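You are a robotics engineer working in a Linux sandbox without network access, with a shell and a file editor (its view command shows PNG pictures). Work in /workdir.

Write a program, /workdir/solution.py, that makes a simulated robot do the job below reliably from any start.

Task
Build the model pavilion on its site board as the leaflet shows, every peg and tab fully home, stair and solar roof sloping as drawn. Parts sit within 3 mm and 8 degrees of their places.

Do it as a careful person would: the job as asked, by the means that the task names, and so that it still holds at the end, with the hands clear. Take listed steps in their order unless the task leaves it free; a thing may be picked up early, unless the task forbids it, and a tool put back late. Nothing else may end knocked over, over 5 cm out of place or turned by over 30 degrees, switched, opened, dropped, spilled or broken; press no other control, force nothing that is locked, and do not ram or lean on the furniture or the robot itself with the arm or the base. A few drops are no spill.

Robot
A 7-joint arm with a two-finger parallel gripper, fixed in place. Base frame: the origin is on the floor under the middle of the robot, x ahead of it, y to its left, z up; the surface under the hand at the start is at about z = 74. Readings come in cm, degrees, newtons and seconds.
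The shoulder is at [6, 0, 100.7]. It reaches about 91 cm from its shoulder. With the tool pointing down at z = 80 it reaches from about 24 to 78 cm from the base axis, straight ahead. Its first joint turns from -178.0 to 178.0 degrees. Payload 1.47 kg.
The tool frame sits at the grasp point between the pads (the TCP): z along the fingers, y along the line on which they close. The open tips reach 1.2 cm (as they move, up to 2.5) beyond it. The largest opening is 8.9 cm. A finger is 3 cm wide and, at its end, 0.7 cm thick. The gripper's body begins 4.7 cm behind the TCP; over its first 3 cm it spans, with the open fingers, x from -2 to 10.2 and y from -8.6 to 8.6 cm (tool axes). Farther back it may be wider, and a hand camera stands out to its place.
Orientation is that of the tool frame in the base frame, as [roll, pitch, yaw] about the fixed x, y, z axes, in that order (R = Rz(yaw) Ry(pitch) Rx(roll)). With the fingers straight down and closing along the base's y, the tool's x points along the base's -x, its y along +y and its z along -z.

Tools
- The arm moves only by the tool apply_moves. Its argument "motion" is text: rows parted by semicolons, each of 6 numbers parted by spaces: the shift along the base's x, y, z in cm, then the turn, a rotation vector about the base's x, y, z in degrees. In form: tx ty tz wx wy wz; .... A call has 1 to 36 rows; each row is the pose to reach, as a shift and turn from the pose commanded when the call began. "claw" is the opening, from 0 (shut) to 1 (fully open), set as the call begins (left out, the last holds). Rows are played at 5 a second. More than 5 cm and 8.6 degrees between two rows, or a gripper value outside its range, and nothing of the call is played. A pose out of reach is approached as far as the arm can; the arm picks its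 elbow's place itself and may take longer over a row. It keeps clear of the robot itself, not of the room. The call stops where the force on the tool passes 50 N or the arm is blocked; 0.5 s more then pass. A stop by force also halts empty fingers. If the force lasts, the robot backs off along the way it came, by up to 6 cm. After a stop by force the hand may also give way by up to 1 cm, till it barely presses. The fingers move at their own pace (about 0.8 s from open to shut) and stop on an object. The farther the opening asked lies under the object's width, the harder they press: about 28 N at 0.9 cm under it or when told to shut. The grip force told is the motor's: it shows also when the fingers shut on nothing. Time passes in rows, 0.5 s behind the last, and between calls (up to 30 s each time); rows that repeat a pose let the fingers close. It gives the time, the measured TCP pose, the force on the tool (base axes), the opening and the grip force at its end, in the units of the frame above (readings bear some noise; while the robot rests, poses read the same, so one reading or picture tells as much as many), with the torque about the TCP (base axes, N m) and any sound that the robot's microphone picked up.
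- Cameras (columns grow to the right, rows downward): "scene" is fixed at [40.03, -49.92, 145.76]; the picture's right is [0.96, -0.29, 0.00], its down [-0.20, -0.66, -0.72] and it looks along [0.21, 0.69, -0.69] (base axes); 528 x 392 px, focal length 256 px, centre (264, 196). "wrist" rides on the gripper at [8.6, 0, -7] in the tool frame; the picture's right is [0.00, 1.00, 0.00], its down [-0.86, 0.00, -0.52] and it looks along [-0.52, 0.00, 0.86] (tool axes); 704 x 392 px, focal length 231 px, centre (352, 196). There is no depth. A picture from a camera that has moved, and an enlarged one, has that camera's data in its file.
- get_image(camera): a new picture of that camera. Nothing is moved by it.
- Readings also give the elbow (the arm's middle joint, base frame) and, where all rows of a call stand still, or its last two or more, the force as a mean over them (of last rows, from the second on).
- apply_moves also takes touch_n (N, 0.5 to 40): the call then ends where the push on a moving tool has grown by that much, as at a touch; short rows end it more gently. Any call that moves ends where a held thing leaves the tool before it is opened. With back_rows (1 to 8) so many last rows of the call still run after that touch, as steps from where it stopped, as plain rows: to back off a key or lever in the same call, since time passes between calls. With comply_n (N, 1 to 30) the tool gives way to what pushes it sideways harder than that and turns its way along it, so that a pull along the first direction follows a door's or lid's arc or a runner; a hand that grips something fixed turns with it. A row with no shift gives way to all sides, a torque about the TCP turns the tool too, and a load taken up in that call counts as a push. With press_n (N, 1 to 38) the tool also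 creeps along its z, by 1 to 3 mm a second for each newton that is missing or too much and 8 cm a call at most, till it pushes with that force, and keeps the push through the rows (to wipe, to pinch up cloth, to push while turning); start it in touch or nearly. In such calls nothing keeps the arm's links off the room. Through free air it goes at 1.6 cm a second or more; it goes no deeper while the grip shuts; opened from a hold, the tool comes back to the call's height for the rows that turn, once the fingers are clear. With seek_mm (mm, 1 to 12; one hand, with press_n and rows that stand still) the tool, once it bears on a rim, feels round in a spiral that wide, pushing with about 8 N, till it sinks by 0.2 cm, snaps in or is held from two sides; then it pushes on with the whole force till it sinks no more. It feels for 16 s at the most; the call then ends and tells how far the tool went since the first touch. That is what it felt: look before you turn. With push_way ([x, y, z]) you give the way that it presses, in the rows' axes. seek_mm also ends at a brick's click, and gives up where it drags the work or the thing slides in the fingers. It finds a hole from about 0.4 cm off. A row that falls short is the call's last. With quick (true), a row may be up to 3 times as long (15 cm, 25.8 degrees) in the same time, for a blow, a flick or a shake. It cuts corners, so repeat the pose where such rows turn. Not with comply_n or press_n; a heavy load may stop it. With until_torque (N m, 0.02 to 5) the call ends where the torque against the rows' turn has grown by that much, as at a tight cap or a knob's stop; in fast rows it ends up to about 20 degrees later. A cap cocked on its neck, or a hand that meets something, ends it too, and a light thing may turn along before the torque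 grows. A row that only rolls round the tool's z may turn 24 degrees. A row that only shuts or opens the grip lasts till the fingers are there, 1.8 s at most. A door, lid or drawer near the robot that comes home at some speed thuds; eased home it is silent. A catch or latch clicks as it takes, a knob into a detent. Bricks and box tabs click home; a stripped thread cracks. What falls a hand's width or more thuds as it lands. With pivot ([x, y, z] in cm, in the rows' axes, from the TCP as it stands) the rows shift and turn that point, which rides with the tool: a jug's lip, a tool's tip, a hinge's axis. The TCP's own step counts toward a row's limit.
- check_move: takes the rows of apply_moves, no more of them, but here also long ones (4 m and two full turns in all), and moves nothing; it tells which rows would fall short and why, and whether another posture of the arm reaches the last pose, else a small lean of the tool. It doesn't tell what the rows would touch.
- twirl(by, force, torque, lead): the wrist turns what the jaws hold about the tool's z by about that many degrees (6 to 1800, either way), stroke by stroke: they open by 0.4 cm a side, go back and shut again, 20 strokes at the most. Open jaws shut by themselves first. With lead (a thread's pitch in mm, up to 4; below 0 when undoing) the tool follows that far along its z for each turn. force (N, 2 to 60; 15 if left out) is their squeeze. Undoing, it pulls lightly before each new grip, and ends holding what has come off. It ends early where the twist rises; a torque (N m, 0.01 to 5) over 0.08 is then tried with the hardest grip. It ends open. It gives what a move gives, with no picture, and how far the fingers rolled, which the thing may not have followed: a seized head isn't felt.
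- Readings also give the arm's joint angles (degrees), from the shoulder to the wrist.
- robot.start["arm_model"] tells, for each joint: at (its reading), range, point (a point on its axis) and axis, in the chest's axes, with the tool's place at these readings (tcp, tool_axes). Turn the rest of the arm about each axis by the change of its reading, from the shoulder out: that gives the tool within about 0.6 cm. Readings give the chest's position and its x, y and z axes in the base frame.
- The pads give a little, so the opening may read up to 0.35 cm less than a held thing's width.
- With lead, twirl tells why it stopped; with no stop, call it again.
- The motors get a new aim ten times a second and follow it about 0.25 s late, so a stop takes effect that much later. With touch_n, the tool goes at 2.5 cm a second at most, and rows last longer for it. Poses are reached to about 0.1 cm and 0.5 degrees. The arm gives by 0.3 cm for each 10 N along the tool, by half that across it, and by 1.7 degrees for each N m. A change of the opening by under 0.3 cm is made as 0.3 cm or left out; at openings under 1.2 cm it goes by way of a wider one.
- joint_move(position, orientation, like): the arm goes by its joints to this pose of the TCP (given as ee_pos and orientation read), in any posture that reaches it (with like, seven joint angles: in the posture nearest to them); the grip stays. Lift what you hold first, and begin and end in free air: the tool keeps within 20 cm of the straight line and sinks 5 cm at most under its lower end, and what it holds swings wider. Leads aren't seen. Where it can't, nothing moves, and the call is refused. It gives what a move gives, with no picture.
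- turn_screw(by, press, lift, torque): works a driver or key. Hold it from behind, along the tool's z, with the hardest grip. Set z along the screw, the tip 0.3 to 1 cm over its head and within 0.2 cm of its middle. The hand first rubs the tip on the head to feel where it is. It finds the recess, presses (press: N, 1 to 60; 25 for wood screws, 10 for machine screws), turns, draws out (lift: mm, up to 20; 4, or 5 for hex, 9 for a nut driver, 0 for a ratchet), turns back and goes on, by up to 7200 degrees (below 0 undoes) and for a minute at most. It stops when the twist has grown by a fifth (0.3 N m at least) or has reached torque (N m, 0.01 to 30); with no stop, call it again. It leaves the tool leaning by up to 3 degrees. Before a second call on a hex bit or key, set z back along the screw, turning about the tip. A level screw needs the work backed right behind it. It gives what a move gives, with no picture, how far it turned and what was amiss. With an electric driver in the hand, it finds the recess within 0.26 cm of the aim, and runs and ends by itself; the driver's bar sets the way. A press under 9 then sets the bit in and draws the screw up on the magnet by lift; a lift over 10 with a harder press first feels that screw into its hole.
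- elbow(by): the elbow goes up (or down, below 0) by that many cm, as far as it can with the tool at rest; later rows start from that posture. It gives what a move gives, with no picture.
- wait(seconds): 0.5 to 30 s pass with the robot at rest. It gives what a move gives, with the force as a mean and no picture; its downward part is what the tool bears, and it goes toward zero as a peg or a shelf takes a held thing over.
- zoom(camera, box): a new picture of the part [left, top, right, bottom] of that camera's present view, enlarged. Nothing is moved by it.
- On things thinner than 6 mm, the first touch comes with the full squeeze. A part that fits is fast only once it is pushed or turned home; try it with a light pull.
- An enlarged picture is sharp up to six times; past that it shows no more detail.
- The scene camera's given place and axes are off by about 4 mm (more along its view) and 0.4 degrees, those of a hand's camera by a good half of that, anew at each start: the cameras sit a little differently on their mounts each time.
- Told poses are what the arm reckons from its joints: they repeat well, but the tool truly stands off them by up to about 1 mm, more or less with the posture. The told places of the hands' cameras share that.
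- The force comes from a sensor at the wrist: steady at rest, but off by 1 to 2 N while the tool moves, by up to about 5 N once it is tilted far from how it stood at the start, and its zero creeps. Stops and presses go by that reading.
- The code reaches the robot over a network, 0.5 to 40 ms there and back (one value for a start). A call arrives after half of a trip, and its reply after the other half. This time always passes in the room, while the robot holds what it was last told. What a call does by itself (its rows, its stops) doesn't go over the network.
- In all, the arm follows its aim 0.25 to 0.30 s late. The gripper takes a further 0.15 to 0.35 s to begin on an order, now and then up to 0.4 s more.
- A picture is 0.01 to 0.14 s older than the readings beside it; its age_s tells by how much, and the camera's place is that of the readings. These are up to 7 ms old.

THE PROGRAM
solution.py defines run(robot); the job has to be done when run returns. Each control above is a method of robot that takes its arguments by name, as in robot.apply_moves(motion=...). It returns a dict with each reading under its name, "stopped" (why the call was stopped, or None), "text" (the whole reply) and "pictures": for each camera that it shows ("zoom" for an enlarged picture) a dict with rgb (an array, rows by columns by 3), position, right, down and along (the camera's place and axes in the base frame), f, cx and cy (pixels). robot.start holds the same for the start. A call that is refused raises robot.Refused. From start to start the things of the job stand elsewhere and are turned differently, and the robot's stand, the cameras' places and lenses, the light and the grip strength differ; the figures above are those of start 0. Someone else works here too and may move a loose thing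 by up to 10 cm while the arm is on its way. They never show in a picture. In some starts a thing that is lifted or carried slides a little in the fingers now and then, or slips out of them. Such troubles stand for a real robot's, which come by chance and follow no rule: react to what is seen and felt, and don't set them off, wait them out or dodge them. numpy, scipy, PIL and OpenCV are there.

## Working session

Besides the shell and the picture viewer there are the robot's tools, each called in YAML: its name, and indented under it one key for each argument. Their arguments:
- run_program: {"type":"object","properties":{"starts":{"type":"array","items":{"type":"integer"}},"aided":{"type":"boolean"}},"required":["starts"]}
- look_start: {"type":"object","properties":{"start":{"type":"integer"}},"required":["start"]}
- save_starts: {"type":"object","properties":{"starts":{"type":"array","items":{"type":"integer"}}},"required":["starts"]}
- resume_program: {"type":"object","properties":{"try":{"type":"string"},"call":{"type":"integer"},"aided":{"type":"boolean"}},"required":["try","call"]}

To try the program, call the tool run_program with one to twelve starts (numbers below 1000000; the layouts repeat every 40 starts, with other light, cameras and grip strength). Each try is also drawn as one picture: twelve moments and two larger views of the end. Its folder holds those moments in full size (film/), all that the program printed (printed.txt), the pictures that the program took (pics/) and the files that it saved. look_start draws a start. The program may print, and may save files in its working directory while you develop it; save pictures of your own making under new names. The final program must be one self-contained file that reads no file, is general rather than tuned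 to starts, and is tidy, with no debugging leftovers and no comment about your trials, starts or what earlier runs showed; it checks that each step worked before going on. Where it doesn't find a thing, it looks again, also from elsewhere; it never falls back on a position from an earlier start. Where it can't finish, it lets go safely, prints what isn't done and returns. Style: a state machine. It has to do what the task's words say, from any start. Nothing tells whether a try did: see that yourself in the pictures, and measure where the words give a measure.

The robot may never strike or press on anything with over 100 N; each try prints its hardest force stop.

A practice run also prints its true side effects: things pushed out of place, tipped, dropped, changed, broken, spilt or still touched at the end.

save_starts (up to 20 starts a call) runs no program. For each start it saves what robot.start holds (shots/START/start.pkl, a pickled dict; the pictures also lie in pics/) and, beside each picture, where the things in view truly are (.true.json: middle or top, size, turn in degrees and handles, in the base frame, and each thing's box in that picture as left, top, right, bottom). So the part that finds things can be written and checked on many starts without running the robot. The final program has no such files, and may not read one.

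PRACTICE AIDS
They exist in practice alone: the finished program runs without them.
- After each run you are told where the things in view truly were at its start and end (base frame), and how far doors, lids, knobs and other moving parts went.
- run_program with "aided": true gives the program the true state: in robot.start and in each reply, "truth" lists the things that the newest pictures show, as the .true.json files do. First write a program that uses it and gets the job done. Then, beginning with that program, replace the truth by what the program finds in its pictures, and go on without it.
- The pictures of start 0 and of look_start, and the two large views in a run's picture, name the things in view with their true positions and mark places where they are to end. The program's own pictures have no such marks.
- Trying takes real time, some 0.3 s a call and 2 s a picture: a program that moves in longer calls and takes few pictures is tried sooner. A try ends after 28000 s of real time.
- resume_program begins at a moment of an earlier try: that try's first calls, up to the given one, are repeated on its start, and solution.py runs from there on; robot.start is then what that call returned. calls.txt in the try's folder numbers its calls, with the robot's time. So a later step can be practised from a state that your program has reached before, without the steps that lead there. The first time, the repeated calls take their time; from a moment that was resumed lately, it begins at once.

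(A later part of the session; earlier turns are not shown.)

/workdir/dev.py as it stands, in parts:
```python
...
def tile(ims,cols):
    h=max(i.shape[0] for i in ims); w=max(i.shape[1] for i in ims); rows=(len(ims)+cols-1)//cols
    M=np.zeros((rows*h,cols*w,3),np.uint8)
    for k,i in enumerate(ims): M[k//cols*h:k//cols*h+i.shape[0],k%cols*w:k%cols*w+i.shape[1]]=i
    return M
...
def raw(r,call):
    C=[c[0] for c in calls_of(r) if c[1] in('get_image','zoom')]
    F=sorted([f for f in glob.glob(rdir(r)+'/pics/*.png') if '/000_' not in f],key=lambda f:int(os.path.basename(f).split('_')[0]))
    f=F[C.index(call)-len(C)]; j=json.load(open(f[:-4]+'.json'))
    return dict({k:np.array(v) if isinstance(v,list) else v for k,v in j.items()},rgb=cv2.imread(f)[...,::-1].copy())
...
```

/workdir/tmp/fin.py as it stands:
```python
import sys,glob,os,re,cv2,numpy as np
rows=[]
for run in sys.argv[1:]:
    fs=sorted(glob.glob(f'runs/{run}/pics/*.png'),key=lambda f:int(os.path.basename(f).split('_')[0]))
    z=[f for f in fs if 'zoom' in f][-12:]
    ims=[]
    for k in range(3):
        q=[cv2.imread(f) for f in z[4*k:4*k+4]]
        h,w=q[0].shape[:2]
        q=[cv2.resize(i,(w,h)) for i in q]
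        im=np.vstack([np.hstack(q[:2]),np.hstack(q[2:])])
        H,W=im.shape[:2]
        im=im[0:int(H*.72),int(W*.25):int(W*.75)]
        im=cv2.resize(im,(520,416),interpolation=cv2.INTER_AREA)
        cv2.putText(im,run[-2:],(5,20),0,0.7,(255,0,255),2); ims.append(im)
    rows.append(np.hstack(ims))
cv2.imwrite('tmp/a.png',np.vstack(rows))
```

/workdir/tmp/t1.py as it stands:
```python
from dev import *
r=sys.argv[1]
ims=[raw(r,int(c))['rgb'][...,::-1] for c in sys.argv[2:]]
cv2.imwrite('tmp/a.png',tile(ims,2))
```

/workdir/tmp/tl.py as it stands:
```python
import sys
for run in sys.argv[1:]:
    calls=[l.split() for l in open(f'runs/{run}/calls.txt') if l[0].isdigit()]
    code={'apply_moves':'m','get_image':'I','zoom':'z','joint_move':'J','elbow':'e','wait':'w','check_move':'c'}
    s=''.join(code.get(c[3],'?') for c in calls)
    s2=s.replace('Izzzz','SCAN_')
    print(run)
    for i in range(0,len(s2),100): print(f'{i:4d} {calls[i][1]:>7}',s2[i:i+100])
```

View /workdir/runs/046_start29/film.png

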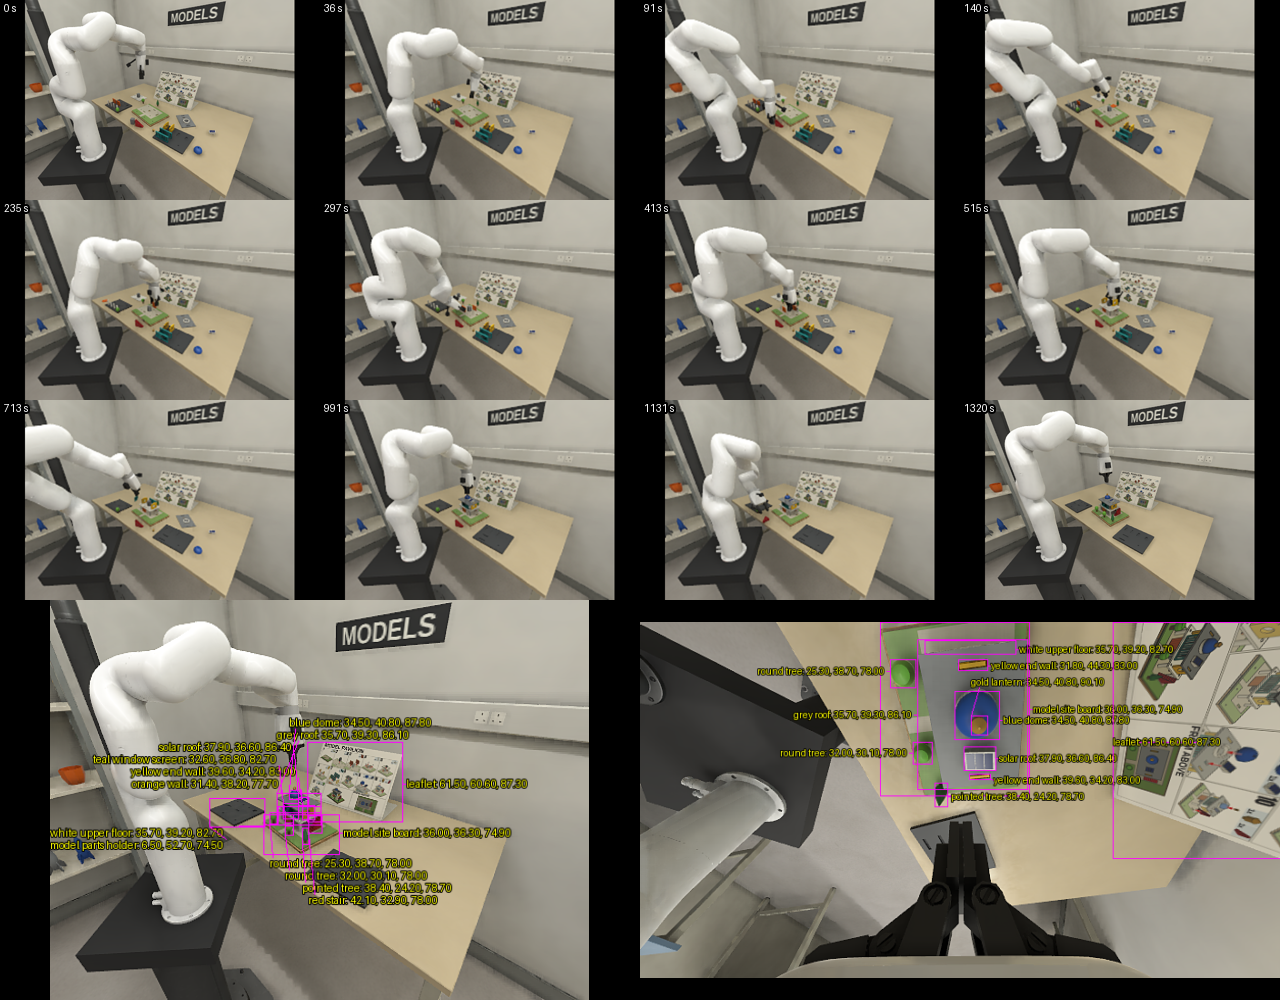

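```bash
cd /workdir; grep -n "def raw" -A14 dev.py; grep -n "def tile" -A10 dev.py; awk '$4=="get_image"{printf "%s ",$1}' runs/046_start29/calls.txt; echo; PYTHONPATH=$PYTHONPATH:. python3 tmp/t1.py 046_start29 108 120 398 416 458 465 471 478 
```

```text
62:def raw(r,call):
63-    C=[c[0] for c in calls_of(r) if c[1] in('get_image','zoom')]
64-    F=sorted([f for f in glob.glob(rdir(r)+'/pics/*.png') if '/000_' not in f],key=lambda f:int(os.path.basename(f).split('_')[0]))
65-    f=F[C.index(call)-len(C)]; j=json.load(open(f[:-4]+'.json'))
66-    return dict({k:np.array(v) if isinstance(v,list) else v for k,v in j.items()},rgb=cv2.imread(f)[...,::-1].copy())
67-def pic(r,call,b,opening=0,scan=False):
68-    w=raw(r,call)
69-    if scan: w=mosaic(w,[raw(r,call+i) for i in range(1,5)])
70-    return Picture(w,camera_of(w)@inv(b.camera),opening,b.mount,b.tint)
71-def scans(r,b,upto,since=0):
72-    C=calls_of(r)
73-    return [pic(r,c[0],b,0,True) for i,c in enumerate(C) if c[1]=='get_image' and since<=c[0]<=upto and [x[1] for x in C[i+1:i+5]]==['zoom']*4]
74-@lru_cache(None)
75-def metas(r):
76-    C=[c[0] for c in calls_of(r) if c[1] in('get_image','zoom')]
--
80:def rawpic(r,c,scan):
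81-    w=raw(r,c); return mosaic(w,[raw(r,c+i) for i in range(1,5)]) if scan else w
82-def logged(r,n,T,tool,op,f,centre):
83-    for c,j in metas(r)[::-1]:
84-        if c<=n and np.linalg.norm(T[:3,3]-j['position'])<0.7 and T[:3,2]@j['along']>0.999 and T[:3,0]@j['right']>0.999:
85-            for k in (1,2):
86-                if abs(k*j['f']-f)<0.01 and abs(k*j['cx']-centre[0])<0.01 and abs(k*j['cy']-centre[1])<0.01:
87-                    p=Picture(rawpic(r,c,k==2),tool,op,np.eye(4),np.ones(3)); p.T=T; return p
88-def fits(r,kinds=None,who=None,calls=None,most=2):
89-    for n,w,k,T0,T1,spread,frame,others,ps in pickle.load(open(rdir(r)+'/dbg.pkl','rb'))['fits']:
90-        if (kinds is None or k in kinds) and (who is None or w in who) and len(ps)<=most and (calls is None or n in calls):
91-            yield n,w,k,T0,T1,spread,frame,[Thing(globals()[a],T) for a,T in others],[logged(r,n,*p) for p in ps]
25:def tile(ims,cols):
26-    h=max(i.shape[0] for i in ims); w=max(i.shape[1] for i in ims); rows=(len(ims)+cols-1)//cols
27-    M=np.zeros((rows*h,cols*w,3),np.uint8)
28-    for k,i in enumerate(ims): M[k//cols*h:k//cols*h+i.shape[0],k%cols*w:k%cols*w+i.shape[1]]=i
29-    return M
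30-def world(s):
31-    o,K=pickle.load(open(f'tmp/w{s}.pkl','rb')); tb=Table.__new__(Table); tb.z=74.0; tb.outline=o
32-    return tb,[Thing(globals()[n],T) for n,T in K]
33-def crop(p,t,things=None,size=240,half=None):
34-    c=p.project(t.middle); h=(half or t.kind.shape.radius*1.5+0.8)*p.scale(t.middle); k=size/2/h
35-    M=np.array([[k,0,size/2-k*c[0]+0.5*k-0.5],[0,k,size/2-k*c[1]+0.5*k-0.5]])
3 10 17 24 31 38 45 52 59 66 73 80 88 97 103 107 120 127 134 142 146 155 158 164 168 177 183 187 191 201 219 225 229 238 244 248 257 263 267 276 282 286 295 301 305 314 320 324 334 340 345 355 361 366 376 382 387 397 415 457 464 470 474 481 488 495 507 514 521 528 532 541 547 551 555 564 570 574 583 589 593 602 608 612 621 627 631 640 646 650 662 669 677 684 688 700 707 714 721 726 735 738 741 753 757 766 775 779 788 797 802 806 815 818 824 828 835 842 
```

```bash
cd /workdir; cat > tmp/t9.py <<'EOF'
from dev import *
r=sys.argv[1]
ims=[]
for c in sys.argv[2:]:
    im=raw(r,int(c))['rgb'][...,::-1]; im=cv2.resize(im,(528,294),interpolation=cv2.INTER_AREA).copy()
    cv2.putText(im,c,(5,20),0,0.7,(255,0,255),2); ims.append(im)
cv2.imwrite('tmp/a.png',tile(ims,3))
EOF
PYTHONPATH=$PYTHONPATH:. python3 tmp/t9.py 046_start29 108 120 143 398 416 458 465 471 481 496 507 529 651 662 689 700 722 727
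```

```text
(no output)
```

View /workdir/tmp/a.png

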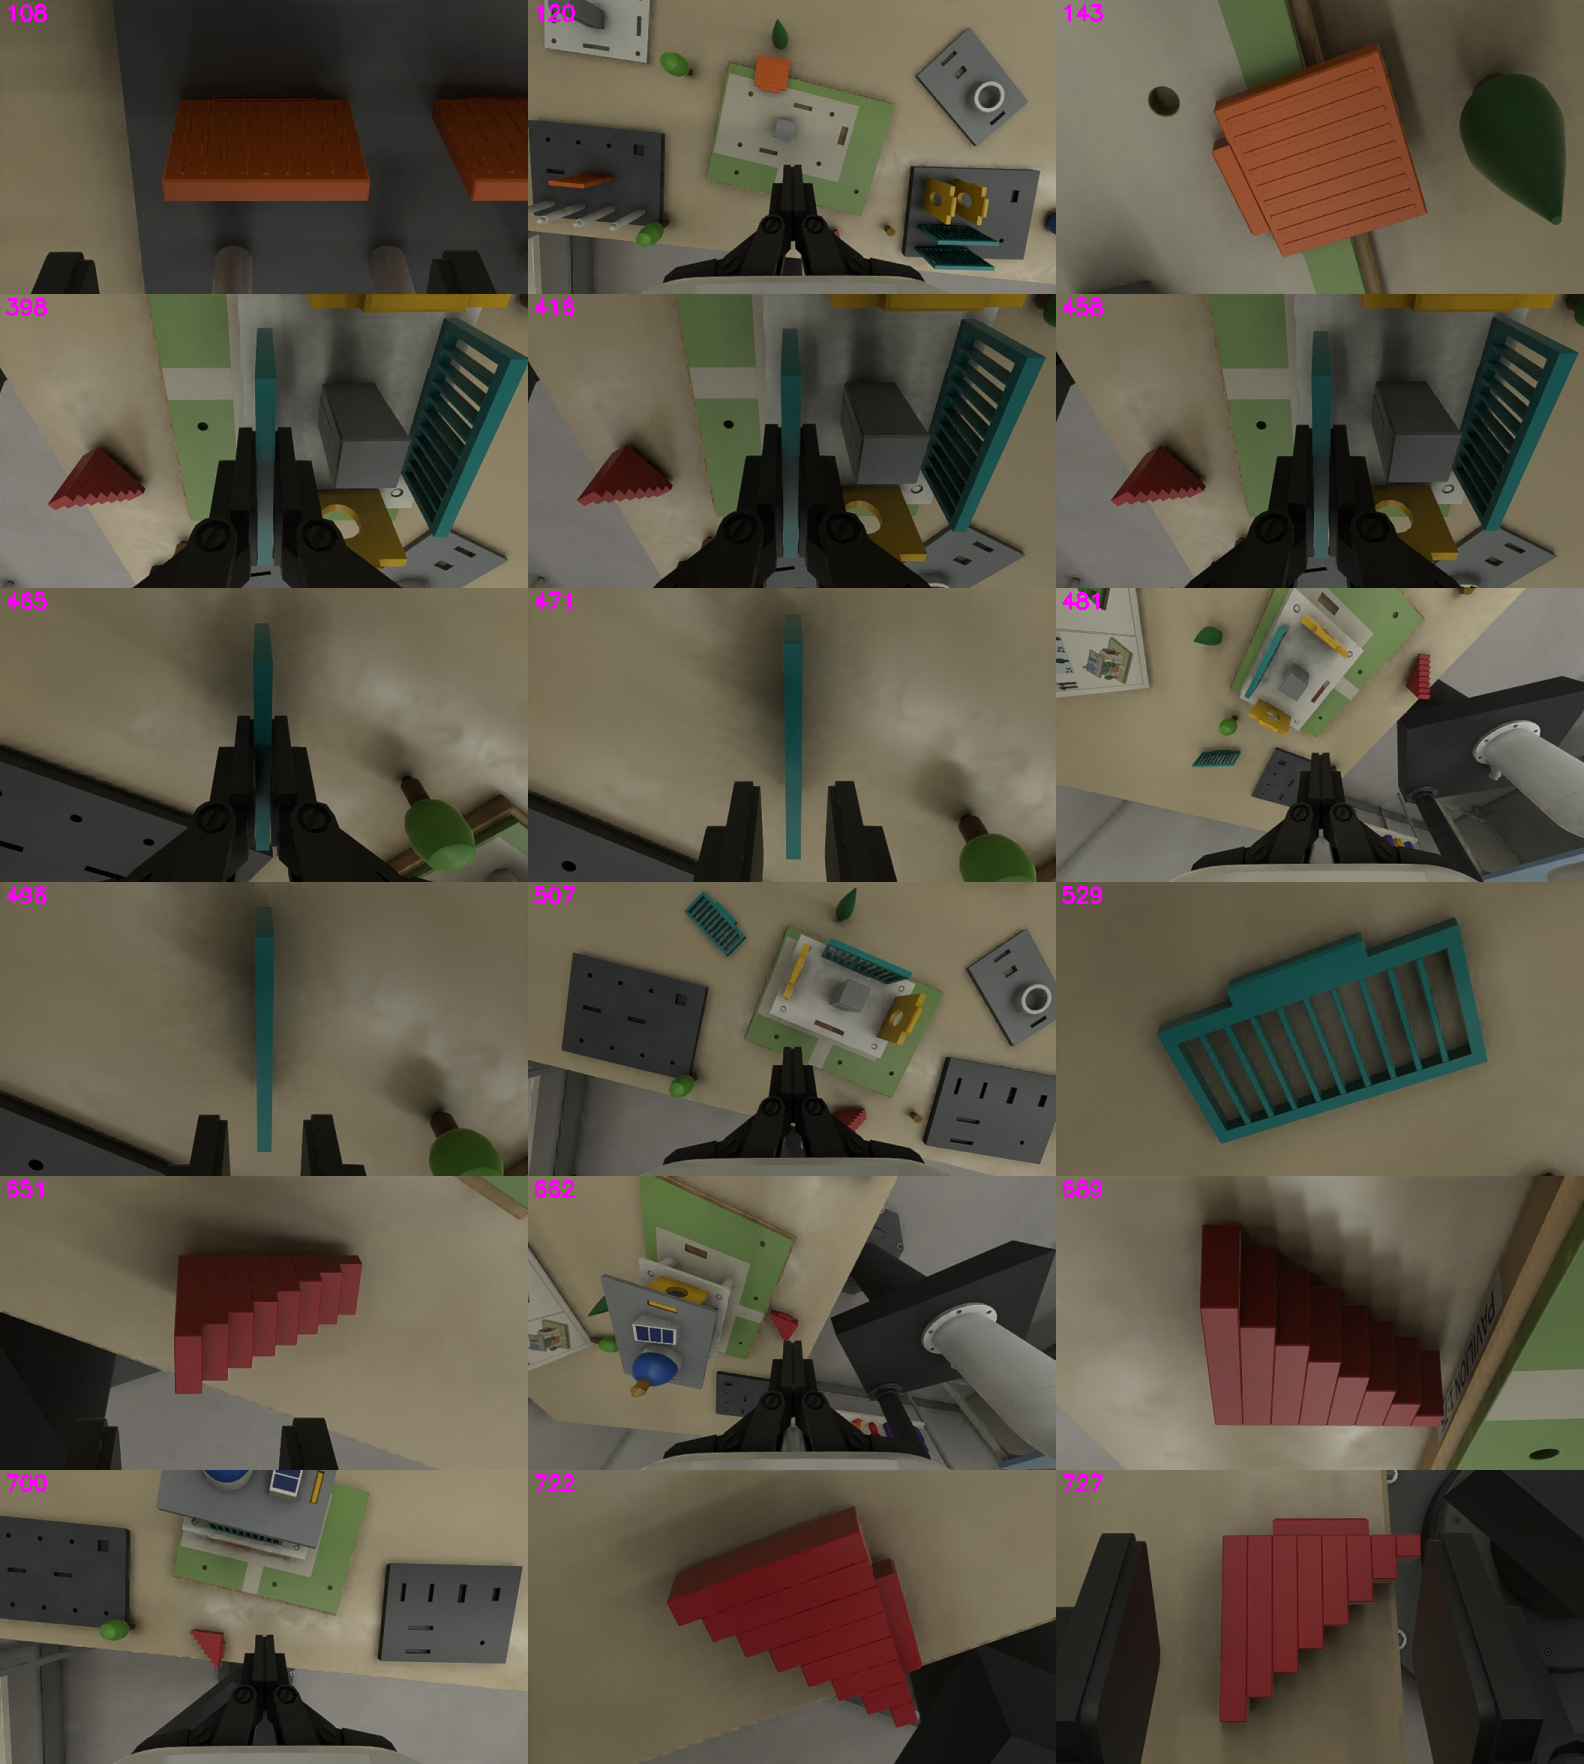

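run_program:
  starts: [32,33,34,35]

```text
start 32: the program ran to its end; ended at 896 s after 577 calls; force stops 0; side effects: none; picture: runs/047_start32/film.png
truly, at the start (base frame, cm): model site board middle [37.5, 37.4, 74.9], turned -46.0 degrees; grey lift core middle [14.9, 33.1, 76.5], turned 120.0 degrees; orange wall middle [5.7, 55.2, 76.9], turned -45.0 degrees; yellow end wall middle [46.9, 20.4, 77.2], turned -44.0 degrees; teal window screen middle [45.5, 13.8, 76.9], turned -44.0 degrees; round tree middle [18.3, 38.0, 76.8], turned 136.0 degrees; orange wall middle [10.8, 50.1, 76.9], turned -45.0 degrees; yellow end wall middle [50.1, 17.3, 77.2], turned -44.0 degrees; teal window screen middle [42.7, 10.9, 76.9], turned -44.0 degrees; round tree middle [25.4, 48.1, 75.2], turned -86.0 degrees; pointed tree middle [-1.3, 61.6, 77.5], turned 110.0 degrees; red stair middle [55.1, -5.0, 76.8], turned -54.0 degrees; solar roof middle [34.5, 11.0, 75.1], turned 69.0 degrees; white upper floor middle [30.3, 76.1, 76.5], turned -5.0 degrees; grey roof middle [68.2, 23.4, 74.9], turned -8.0 degrees; blue dome middle [82.2, 12.8, 75.5], turned 102.0 degrees
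truly, at the end (base frame, cm): model site board middle [37.5, 37.5, 74.9], turned -46.0 degrees; yellow end wall middle [32.5, 45.0, 83.0], turned 134.0 degrees; round tree middle [26.5, 38.8, 78.0], turned -85.0 degrees; yellow end wall middle [41.3, 35.8, 83.0], turned 134.0 degrees; round tree middle [34.2, 30.8, 78.0], turned -127.0 degrees; pointed tree middle [41.2, 25.7, 78.7], turned 4.0 degrees; solar roof middle [39.3, 37.9, 86.4], turned -46.0 degrees; gold lantern middle [35.6, 41.9, 90.1], turned -27.0 degrees; white upper floor middle [36.9, 40.4, 82.7], turned 134.0 degrees; grey roof middle [36.9, 40.5, 86.1], turned -46.0 degrees; blue dome middle [35.6, 41.9, 87.8], turned 144.0 degrees; leaflet middle [62.2, 61.8, 87.3], turned -39.0 degrees; model parts holder middle [10.2, 50.6, 74.5], turned -45.0 degrees; model parts holder middle [50.3, 12.3, 74.5], turned -44.0 degrees

start 33: the program ran to its end; ended at 957 s after 682 calls; force stops 0; side effects: none; picture: runs/047_start33/film.png
truly, at the start (base frame, cm): model site board middle [31.0, 40.0, 74.9], turned -45.0 degrees; grey lift core middle [-0.8, 45.8, 76.5], turned -81.0 degrees; white column middle [-2.5, 55.5, 77.2], turned -45.0 degrees; white column middle [1.1, 52.0, 77.2], turned -45.0 degrees; white column middle [4.6, 48.4, 77.2], turned -45.0 degrees; orange wall middle [2.1, 58.7, 76.9], turned -45.0 degrees; yellow end wall middle [43.8, 21.9, 77.2], turned -45.0 degrees; teal window screen middle [42.3, 15.4, 76.9], turned -45.0 degrees; round tree middle [1.6, 71.9, 76.8], turned 59.0 degrees; orange wall middle [7.2, 53.6, 76.9], turned -45.0 degrees; yellow end wall middle [47.0, 18.7, 77.2], turned -45.0 degrees; teal window screen middle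 [39.5, 12.6, 76.9], turned -45.0 degrees; round tree middle [14.7, 32.8, 76.8], turned 96.0 degrees; pointed tree middle [45.9, 46.3, 77.5], turned -140.0 degrees; red stair middle [54.4, 22.5, 76.8], turned 34.0 degrees; solar roof middle [42.0, 2.8, 75.1], turned 43.0 degrees
truly, at the end (base frame, cm): model site board middle [31.0, 40.0, 74.9], turned -45.0 degrees; yellow end wall middle [25.8, 47.5, 83.0], turned 135.0 degrees; round tree middle [27.8, 33.3, 78.0], turned -17.0 degrees; yellow end wall middle [34.8, 38.4, 83.0], turned 135.0 degrees; round tree middle [20.1, 41.1, 78.0], turned -134.0 degrees; pointed tree middle [34.8, 28.3, 78.7], turned 163.0 degrees; solar roof middle [32.8, 40.4, 86.4], turned -45.0 degrees; gold lantern middle [29.0, 44.3, 90.1], turned -112.0 degrees; grey roof middle [30.4, 43.0, 86.1], turned -45.0 degrees; blue dome middle [29.0, 44.3, 87.8], turned -8.0 degrees; model parts holder middle [6.7, 54.1, 74.5], turned -45.0 degrees; leaflet middle [59.0, 60.8, 87.3], turned -42.0 degrees; model parts holder middle [47.0, 13.8, 74.5], turned -45.0 degrees

start 34: the program ran to its end; ended at 846 s after 567 calls; force stops 0; side effects: none; picture: runs/047_start34/film.png
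truly, at the start (base frame, cm): model site board middle [41.4, 30.8, 74.9], turned -126.0 degrees; grey lift core middle [53.9, 44.9, 76.5], turned -177.0 degrees; white column middle [11.7, 48.4, 77.2], turned -45.0 degrees; white column middle [15.2, 44.9, 77.2], turned -45.0 degrees; white column middle [18.7, 41.4, 77.2], turned -45.0 degrees; white column middle [22.3, 37.8, 77.2], turned -45.0 degrees; orange wall middle [16.3, 51.6, 76.9], turned -45.0 degrees; yellow end wall middle [56.2, 17.5, 77.2], turned -41.0 degrees; teal window screen middle [55.1, 10.9, 76.9], turned -41.0 degrees; round tree middle [5.0, 46.8, 76.8], turned -128.0 degrees; orange wall middle [21.4, 46.5, 76.9], turned -45.0 degrees; yellow end wall middle [59.6, 14.6, 77.2], turned -41.0 degrees; teal window screen middle [52.5, 7.9, 76.9], turned -41.0 degrees; round tree middle [9.8, 65.6, 76.8], turned -119.0 degrees; pointed tree middle [35.9, 45.9, 77.5], turned 53.0 degrees; red stair middle [59.7, 45.6, 76.8], turned 48.0 degrees
truly, at the end (base frame, cm): model site board middle [41.4, 30.8, 74.9], turned -126.0 degrees; yellow end wall middle [48.0, 37.1, 83.0], turned 54.0 degrees; round tree middle [40.8, 41.8, 78.0], turned -71.0 degrees; yellow end wall middle [40.4, 26.8, 83.0], turned 54.0 degrees; teal window screen middle [41.0, 34.3, 82.7], turned 54.0 degrees; round tree middle [34.3, 32.9, 78.0], turned -69.0 degrees; pointed tree middle [30.5, 25.2, 78.7], turned 61.0 degrees; solar roof middle [42.2, 29.1, 86.4], turned -127.0 degrees; gold lantern middle [45.4, 33.6, 90.1], turned 88.0 degrees; white upper floor middle [44.1, 31.9, 82.7], turned -126.0 degrees; grey roof middle [44.2, 31.9, 86.1], turned -126.0 degrees; blue dome middle [45.4, 33.6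, 87.8], turned 64.0 degrees; model parts holder middle [20.9, 47.0, 74.5], turned -45.0 degrees; model parts holder middle [59.9, 9.6, 74.5], turned -41.0 degrees; leaflet middle [67.2, 61.9, 87.3], turned -45.0 degrees

start 35: the program ran to its end; ended at 778 s after 506 calls; force stops 0; side effects: none; picture: runs/047_start35/film.png
truly, at the start (base frame, cm): model site board middle [40.6, -13.8, 74.9], turned -100.0 degrees; grey lift core middle [32.6, 28.9, 76.5], turned -66.0 degrees; white column middle [27.5, 21.0, 77.2], turned -90.0 degrees; white column middle [27.5, 16.0, 77.2], turned -90.0 degrees; white column middle [27.5, 11.0, 77.2], turned -90.0 degrees; white column middle [27.5, 6.0, 77.2], turned -90.0 degrees; orange wall middle [33.0, 20.0, 76.9], turned -90.0 degrees; yellow end wall middle [36.5, -35.5, 77.2], turned -90.0 degrees; teal window screen middle [30.8, -39.0, 76.9], turned -90.0 degrees; round tree middle [62.5, 13.3, 76.8], turned 164.0 degrees; orange wall middle [33.0, 12.8, 76.9], turned -90.0 degrees; yellow end wall middle [36.5, -40.0, 77.2], turned -90.0 degrees; teal window screen middle [26.8, -39.0, 76.9], turned -90.0 degrees; round tree middle [39.3, 24.6, 76.8], turned 67.0 degrees; pointed tree middle [53.0, 26.7, 77.5], turned -144.0 degrees; red stair middle [22.5, -31.2, 76.8], turned 25.0 degrees
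truly, at the end (base frame, cm): model site board middle [40.6, -13.8, 74.9], turned -100.0 degrees; yellow end wall middle [43.7, -5.3, 83.0], turned 80.0 degrees; round tree middle [35.2, -4.2, 78.0], turned 52.0 degrees; yellow end wall middle [41.5, -17.9, 83.0], turned -100.0 degrees; teal window screen middle [38.6, -11.0, 82.7], turned -100.0 degrees; round tree middle [33.3, -15.1, 78.0], turned -151.0 degrees; pointed tree middle [33.3, -23.7, 78.7], turned 119.0 degrees; solar roof middle [42.0, -15.1, 86.4], turned -99.0 degrees; gold lantern middle [42.8, -9.7, 90.1], turned -104.0 degrees; white upper floor middle [42.6, -11.6, 82.7], turned -100.0 degrees; grey roof middle [42.6, -11.6, 86.1], turned -100.0 degrees; blue dome middle [42.9, -9.7, 87.8], turned 81.0 degrees; leaflet middle [72.1, -23.7, 87.3], turned -88.0 degrees; model parts holder middle [33.0, 13.5, 74.5], turned -90.0 degrees; model parts holder middle [33.0, -43.5, 74.5], turned -90.0 degrees
```

```bash
cd /workdir; for s in 32 33 34 35; do echo == $s; cat runs/047_start$s/printed.txt; done; cmp solution.py runs/047_start32/solution.py && echo same; python3 tmp/fin.py 047_start32 047_start33 047_start34 047_start35; python3 tmp/tl.py 047_start32 047_start33 047_start34 047_start35 046_start30 046_start31 045_start24 045_start25 045_start26 045_start27
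```

```text
== 32
== 33
== 34
== 35
same
047_start32
   0     1.2 mJmSCAN_JmSCAN_JmSCAN_JmSCAN_JmSCAN_JmSCAN_JmSCAN_mmSCAN_mmSCAN_mmSCAN_mmSCAN_mmSCAN_mmIzmmmmmmmIzmm
 100   109.0 mmIzmmIzmmmmmmmIzmmmmIzmmIzmmmmmmmIzmmmmIzmmIzmmmmmmmIzmmmmIzmmIzmmmmmmmIzmmmmIzmmIzmmmmmmmIzmmmmIzm
 200   260.2 mIzmmmmmmmIzmmmmIzmmIzmmmmmmmIzmmmmIzmmIzmmmmmmmmIzmmmmIzmmmIzmmmmmmmmIzmmmmIzmmmIzmmmmmmmmIzmmmmIzm
 300   432.4 mmIzmmmmmmmmIzmmmmIzmmIzmmmmmmmIzmmmmIzmmIzmmmmmmmIzmmmmIzmmIzmmmmmmmIzmmmmIzmmIzmmmmmmmIzmmmmmmmmmm
 400   593.5 mmmmmmIzmIzmmmmmmmmmmIzmmIzmmmmmmmIzmIzmmmmIzmmIzmmmmmmmmIzmmmmIzmmIzmmmmmmmIzmIzmmmmIzmmIzmmmmmmmmI
 500   793.1 zmmmmIzmmSCAN_mmSCAN_mmSCAN_mmIzmmIzmmmmmmmmIzmIzmmmmIzmmSCAN_mmSCAN_mmSCAN_m
047_start33
   0     3.5 JmSCAN_JmSCAN_JmSCAN_JmSCAN_JmSCAN_JmSCAN_JmSCAN_mmSCAN_mmSCAN_mmSCAN_mmSCAN_mmSCAN_mJmSCAN_JmSCAN_J
 100    87.8 mSCAN_JmSCAN_JmSCAN_JmSCAN_mmIzmmmmmmmIzmmmmmmmmmmIzmmIzmmmmmmmIzmIzmIzmmmmIzmmIzmmmmmmmIzmmmmIzmmIz
 200   221.9 mmmmmmmIzmmmmIzmmIzmmmmmmmIzmmmmIzmmIzmmmmmmmIzmmmmIzmmIzmmmmmmmIzmmmmIzmmIzmmmmmmmIzmmmmIzmmIzmmmmm
 300   372.3 mmmIzmmmmIzmmmIzmmmmmmmmIzmmmmIzmmmIzmmmmmmmmIzmmmmIzmmmIzmmmmmmmmIzmmmmIzmmIzmmmmmmmIzmmmmIzmmIzmmm
 400   540.1 mmmmIzmmmmIzmmIzmmIzmmmmmmmIzmIzmmmmmmmmmmmmIzmmmmmmmmmmmmIzmmmmmmmmmmmmmmIzmmmmIzmmSCAN_mmSCAN_mmSC
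 500   674.3 AN_mmmIzmmmmmmmmSCAN_mmSCAN_mmSCAN_mmIzmmmmmmmmIzmmmmmmmIzmmIzmmmmmmmIzmmmmIzmmIzmmmmmmmIzmIzmmmmIzm
 600   831.5 mIzmmmmmemmIzmmmmIzmmIzmmmmmmmIzmmmmIzmmIzmmmmmmmIzmIzmmmmIzmmSCAN_mmSCAN_mmSCAN_m
047_start34
   0     3.4 JmSCAN_JmSCAN_JmSCAN_JmSCAN_JmSCAN_JmSCAN_JmSCAN_mmSCAN_mmSCAN_mmSCAN_mmSCAN_mmSCAN_mmIzmmmmmmmIzmmm
 100   105.4 mmmmIzmmIzmmmmmmmIzmmmmmmmIzmmIzmmmmmmmIzmmmmmmmIzmmIzmmmmmmmIzmmmmmmmIzmmIzmmmmmmmmmmSCAN_mmSCAN_mm
 200   248.1 SCAN_mmIzmmmmmmmIzmmmmIzmmIzmmmmmmmIzmmmmIzmmIzmmIzmmmmmmmIzmmmmIzmmIzmmmmmmmIzmmmmIzmmIzmmmmmmmIzmm
 300   399.1 mmIzmmIzmmmmmmmIzmmmmIzmmIzmmmmmmmIzmmmmIzmmIzmmmmmmmIzmmmmIzmmIzmmmmmmmIzmmmmIzmmIzmmmmmmmIzmmmmIzm
 400   562.3 mIzmmmmmmmIzmmmmmmmmmmIzmmIzmmmmmmmIzmmmmIzmmIzmmmmmmmIzmmmmIzemmIzmmmmmmmmmIzmIzmmmmIzmmmIzmmmmmmmI
 500   751.7 zmmmmIzmmIzmmmmmmmIzmmmmIzmmIzmmmmmmmIzmmmmIzmmSCAN_mmSCAN_mmSCAN_m
047_start35
   0     1.2 mJmSCAN_JmSCAN_JmSCAN_JmSCAN_mmSCAN_mmSCAN_JmSCAN_mmSCAN_mmSCAN_mmSCAN_mmSCAN_mmIzmmmmmmmIzmmmmmmmIz
 100   117.7 mmIzmmmmmmmIzmmmmIzmmIzmmmmmmmIzmmmmIzmmIzmmmmmmmIzmmmmIzmmIzmmmmmmmIzmmmmIzmmIzmmmmmmmIzmmmmIzmmIzm
 200   271.7 mmmmmmIzmmmmIzmmIzmmmmmmmIzmmmmIzmmIzmmmmmmmmIzmmmmIzmmmIzmmmmmmmIzmmmmIzmmIzmmmmmmmIzmmmmIzmmIzmmmm
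 300   428.4 mmmIzmmmmIzmmIzmmmmmmmIzmmmmIzmmIzmmmmmmmIzmmmmIzmmIzmmIzmmmmmmmmIzmmmmmmmIzmmIzmmmmmmmIzmIzmmmmIzmm
 400   595.9 IzmmmmmmmIzmIzmmmmIzmmIzmmmmmmmmIzmmmmmmmIzmmIzmmmmmmmIzmmmmIzmmIzmmmmmmmmIzmmmmIzmmSCAN_mmSCAN_mmSC
 500   771.8 AN_m
046_start30
   0     3.5 JmSCAN_JmSCAN_JmSCAN_JmSCAN_JmSCAN_JmSCAN_JmSCAN_mmSCAN_mmSCAN_mmSCAN_mmSCAN_mmSCAN_mmIzmmmmmmmIzmmm
 100   103.8 mIzmmIzmmmmmmmIzmmmmIzmmIzmmmmmmmIzmmmmmmmIzmmIzmmmmmmmIzmmmmIzmmIzmmmmmmmIzmmmmIzmmIzmmmmmmmIzmmmmI
 200   257.8 zmmIzmmmmmmmmmmSCAN_mmSCAN_mmSCAN_mmIzmmIzmmmmmemmIzmIzmmmmIzmmIzmmmmmmmIzmmmmIzmmmIzmmmmmmmmIzmmmmI
 300   398.9 zmmmIzmmmmmmmIzmmmmIzmmIzmmmmmmmmIzmmmmmmmmmmmmmmmmmmmIzmmmIzmmmmmmmmIzmmmmIzmmIzmmmmmmmmmmmSCAN_mmS
 400   555.8 CAN_mmSCAN_mmIzmmmmmmmIzmmmmIzmmIzmmmmmmmIzmmmmIzmmIzmmmmmmmIzmmmmIzmmIzmmmmmmmIzmIzmmmmmmmmmmmmmIzm
 500   731.5 mIzmmmmmmmmIzmIzmmmmIzmmIzmmmmmmmmIzmmmmIzmmIzmmmmmmmIzmIzmmmmmmmIzmmIzmmmmmmmmIzmmmmIzmmSCAN_mmSCAN
 600   907.6 _emmSCAN_m
046_start31
   0     1.2 mJmSCAN_JmSCAN_JmSCAN_JmSCAN_JmSCAN_JmSCAN_JmSCAN_mmSCAN_mmSCAN_mmSCAN_mmSCAN_mmSCAN_mmIzmmmmmmmmSCA
 100    99.1 N_mmSCAN_mmSCAN_mmIzmmIzmmmmmemmIzmIzmmmmmmmmmmIzmmIzmmmmmmmIzmmmmIzmmIzmmmmmmmIzmmmmIzmmIzmmmmmmmIz
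 200   245.0 mmmmIzmmIzmmmmmmmIzmmmmIzmmIzmmmmmmmIzmmmmIzmmIzmmmmmmmIzmmmmIzmmIzmmmmmmmIzmmmmIzmmIzmmmmmmmmIzmmmm
 300   397.5 IzmmmIzmmmmmmmIzmmmmmmmIzmmIzmmmmmmmmIzmmmmIzmmmIzmmmmmmmmIzmmmmIzmmmIzmmmmmmmIzmmmmIzmmIzmmmmmmmIzm
 400   583.0 mmmIzmmIzmmmmmmmIzmIzmmmmIzmmmIzmmmmmmmIzmmmmIzmmIzmmmmmmmIzmIzmmmmIzmmIzmmmmmmmIzmmmmmmmIzmmIzmmmmm
 500   750.6 mmIzmmmmmmmmmmIzmmIzmmmmmmmIzmIzmmmmIzmmSCAN_mmSCAN_mmSCAN_m
045_start24
   0     1.2 mJmSCAN_JmSCAN_JmSCAN_JmSCAN_JmSCAN_mmSCAN_JmSCAN_mmSCAN_mmSCAN_mmSCAN_mmSCAN_mmSCAN_mmIzmmmmmmmIzmm
 100   108.5 mmIzmmIzmmmmmmmIzmmmmmmmmmmmmmmmmIzmmIzmmmmmmmIzmmmmmmmIzmmIzmmmmmmmIzmmmmmmmIzmmIzmmmmmmmIzmmmmIzmm
 200   265.6 IzmmmmmmmIzmmmmIzmmIzmmmmmmmIzmmmmIzmmIzmmmmmmmIzmmmmIzmmIzmmmmmmmIzmmmmIzmmIzmmmmmmmIzmmmmIzmmIzmmm
 300   424.4 mmmmIzmmmmIzmmIzmmmmmmmIzmmmmIzmmIzmmmmmmmmmmSCAN_mmSCAN_mmSCAN_mmIzmmmmmmmmmmmSCAN_mmSCAN_mmSCAN_mm
 400   559.1 IzmmmmmmmIzmmmmIzmmIzmmmmmmmIzmmmmIzmmIzmmmmmmmmIzmmmmIzmmIzmmmmmmmIzmmmmmmmmmmIzmmIzmmmmmmmIzmIzmmm
 500   745.9 mIzmmIzmmmmmmmIzmmmmIzmmIzmmmmmmmIzmmmmIzmmIzmmmmmmmIzmmmmIzmmSCAN_mmSCAN_mmSCAN_m
045_start25
   0     3.3 JmSCAN_JmSCAN_JmSCAN_JmSCAN_JmSCAN_mmSCAN_JmSCAN_mmSCAN_mmSCAN_mmSCAN_mmSCAN_mmIzmmmmmmmIzmmmmIzmmIz
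 100   120.8 mmmmmmmIzmmmmmmmmmmmmmmmmIzmmmmIzmmIzmmmmmmmIzmmmmIzmmIzmmmmmmmIzmmmmIzmmIzmmmmmmmIzmmmmIzmmIzmmmmmm
 200   280.8 mIzmmmmIzmmIzmmmmmmmIzmmmmIzmmIzmmmmmmmIzmmmmIzmmIzmmmmmmmIzmmmmIzmmIzmmmmmmmIzmmmmIzmmIzmmmmmmmIzmm
 300   448.5 mmIzmmIzmmmmmmmIzmmmmIzmmIzmmmmmmmmIzmmmmIzmmmIzmmmmmmmIzmmmmIzmmIzmmmmmmmIzmmmmmmmIzmmIzmmmmmmmIzmm
 400   627.9 mmIzmmIzmmmmmmmIzmIzmmmmIzmmSCAN_mmSCAN_mmmSCAN_mmIzmmmmmmmIzmmmmmmmIzmmIzmmmmmmmIzmmmmIzmmIzmmmmmmm
 500   801.8 IzmmmmIzmmSCAN_mmSCAN_mmSCAN_m
045_start26
   0     1.5 mJmSCAN_JmSCAN_JmSCAN_JmSCAN_JmSCAN_mmSCAN_JmSCAN_mmSCAN_mmSCAN_mmSCAN_mmSCAN_mmSCAN_mmIzmmIzmmmmmmm
 100   108.8 mIzmmmmmmmmmmmmmmmmIzmmmmIzmmIzmmmmmmmIzmmmmIzmmIzmmmmmmmIzmmmmIzmmIzmmmmmmmIzmmmmmmmIzmmIzmmmmmmmIz
 200   262.0 mmmmIzmmIzmmmmmmmIzmmmmIzmmIzmmmmmmmIzmmmmIzmmIzmmmmmmmIzmmmmIzmmIzmmmmmmmmIzmmmmIzmmmIzmmmmmmmIzmmm
 300   426.7 mIzmmIzmmmmmmmIzmmmmIzmmIzmmmmmmmIzmmmmIzmmIzmmmmmmmIzmmmmIzmmIzmmmmmmmIzmmmmIzmmIzmmmmmmmIzmmmmIzmm
 400   602.6 IzmmmmmmmIzmmmmIzmmIzmmmmmmmIzmIzmmmmIzmmIzmmmmmmmIzmmmmmmmIzmmIzmmmmmemmIzmmmmmmmmmmIzmmIzmmmmmmmmI
 500   791.1 zmmmmIzmmSCAN_mmSCAN_mmSCAN_m
045_start27
   0     1.2 mJmSCAN_JmSCAN_JmSCAN_JmSCAN_JmSCAN_JmSCAN_mmSCAN_mmSCAN_mmSCAN_mmSCAN_mmSCAN_mmSCAN_mmSCAN_mmIzmmmm
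 100   101.5 mmmIzmmmmmmmIzmmIzmmmmmmmIzmmmmIzmmIzmmmmmmmIzmmmmIzmmIzmmmmmmmIzmmmmIzmmIzmmmmmmmIzmmmmmmmIzmmIzmmm
 200   260.6 mmmmIzmmmmIzmmIzmmmmmmmIzmmmmIzmmIzmmmmmmmIzmmmmIzmmmIzmmmmmmmIzmmmmIzmmIzmmmmmmmIzmmmmIzmmIzmmmmmmm
 300   414.9 IzmmmmIzmmIzmmmmmmmIzmmmmIzmmIzmmmmmmmIzmmmmIzmmIzmmmmmmmIzmmmmIzmmIzmmmmmmmIzmmmmIzmmIzmmmmmmmIzmmm
 400   578.8 mIzmmIzmmmmmmmIzmIzmmmmmmmIzmmSCAN_mmSCAN_mmmSCAN_mmmIzmmmmmmmIzmmmmIzmmIzmmmmmmmIzmmmmIzmmIzmmmmmmm
 500   739.0 IzmmmmIzmmSCAN_mmSCAN_mmSCAN_m
```

View /workdir/tmp/a.png

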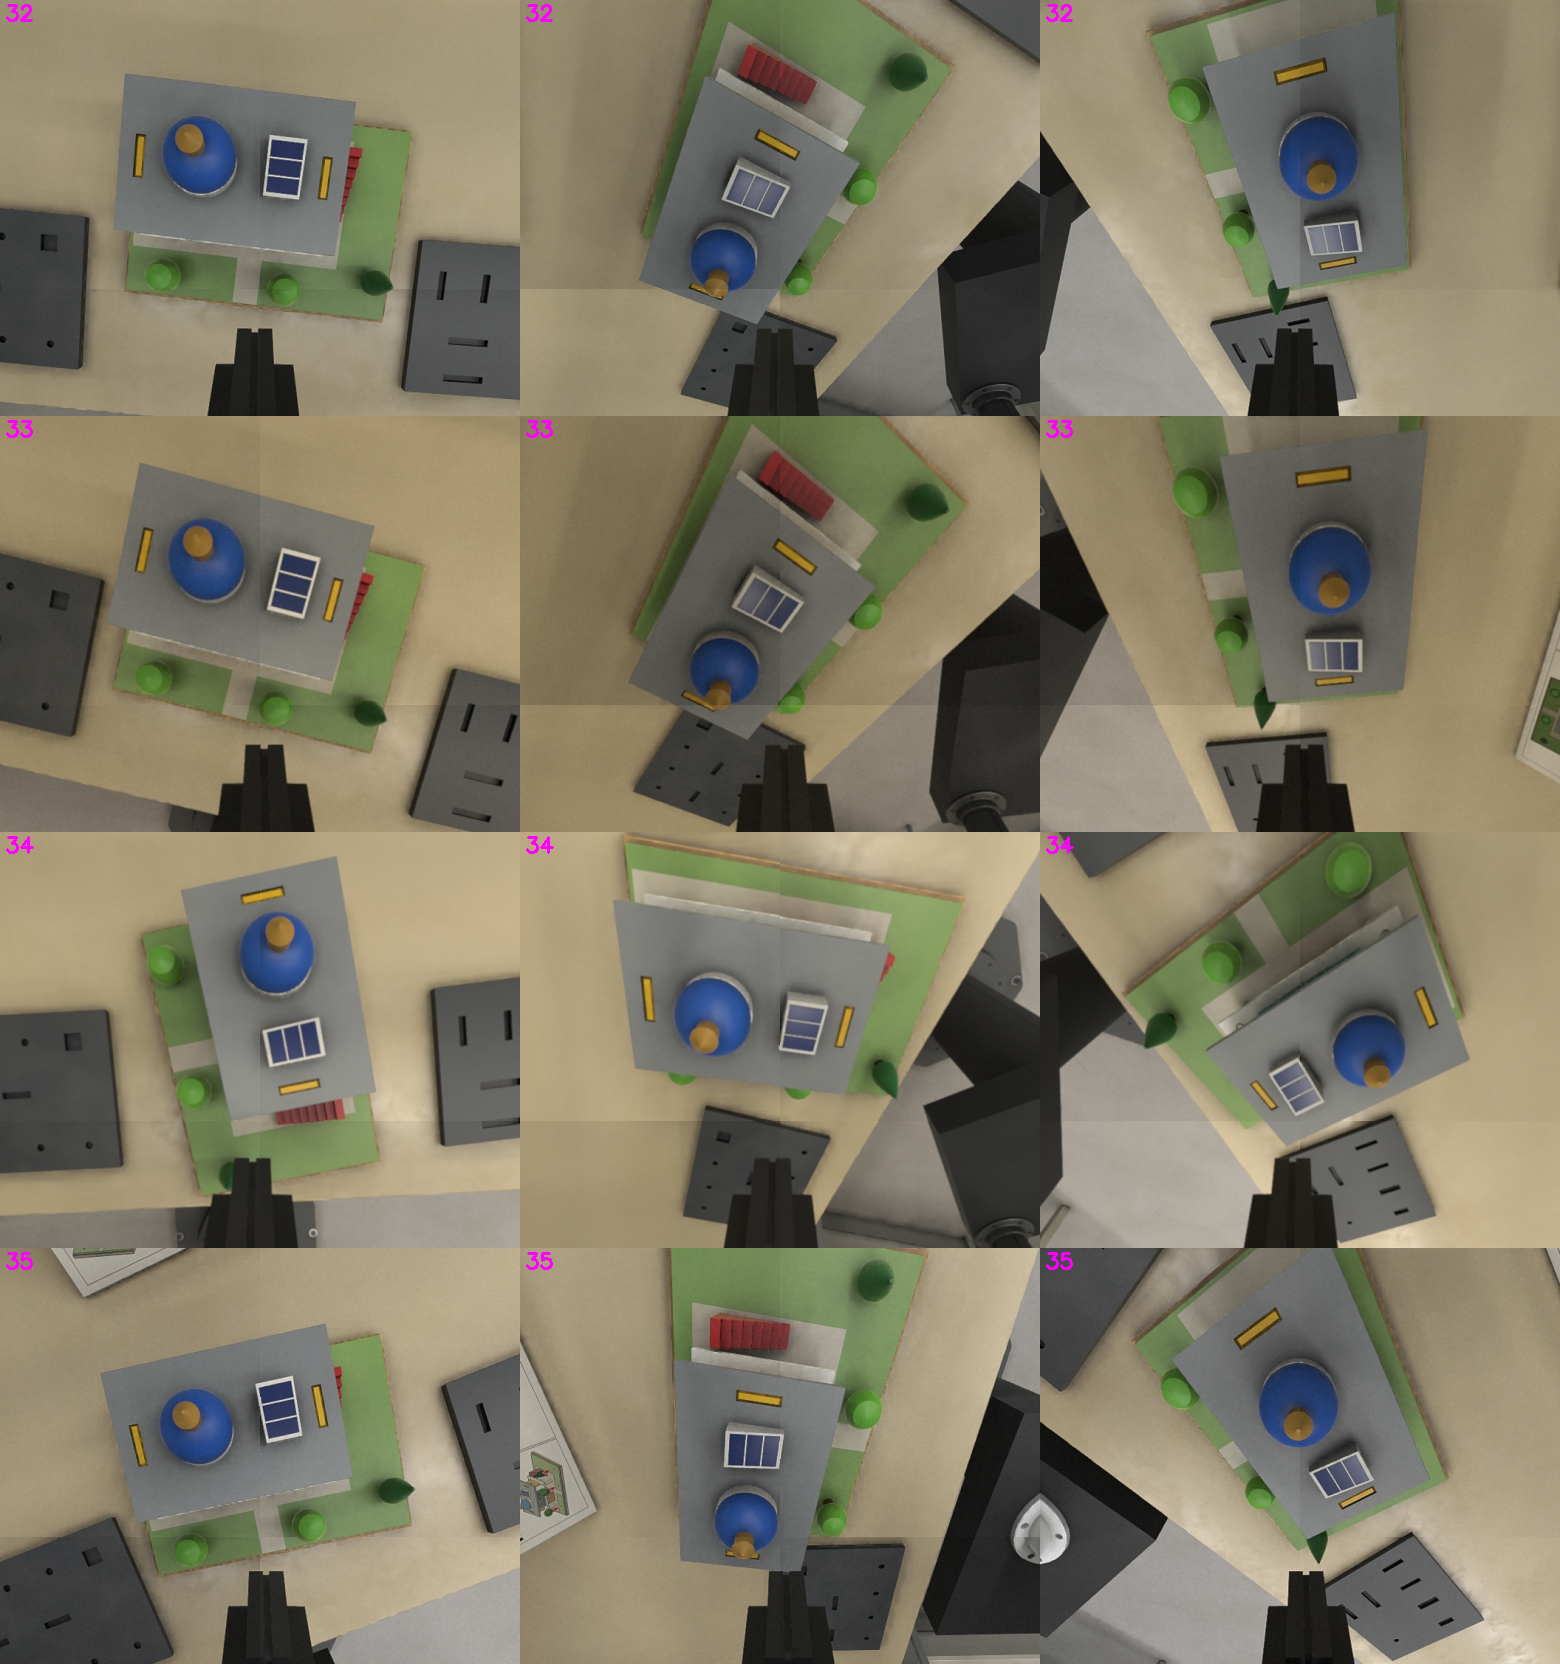

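```bash
cd /workdir; awk '$4=="get_image" && $1>400 && $1<570 {printf "%s ",$1}' runs/047_start33/calls.txt; echo; PYTHONPATH=$PYTHONPATH:. python3 tmp/t9.py 047_start33 416 420 429 431 445 459 475 481 485 492 508 517 524 531 539 549 558
```

```text
405 411 415 419 428 431 445 459 475 481 485 492 499 507 517 524 531 538 548 557 561 
```

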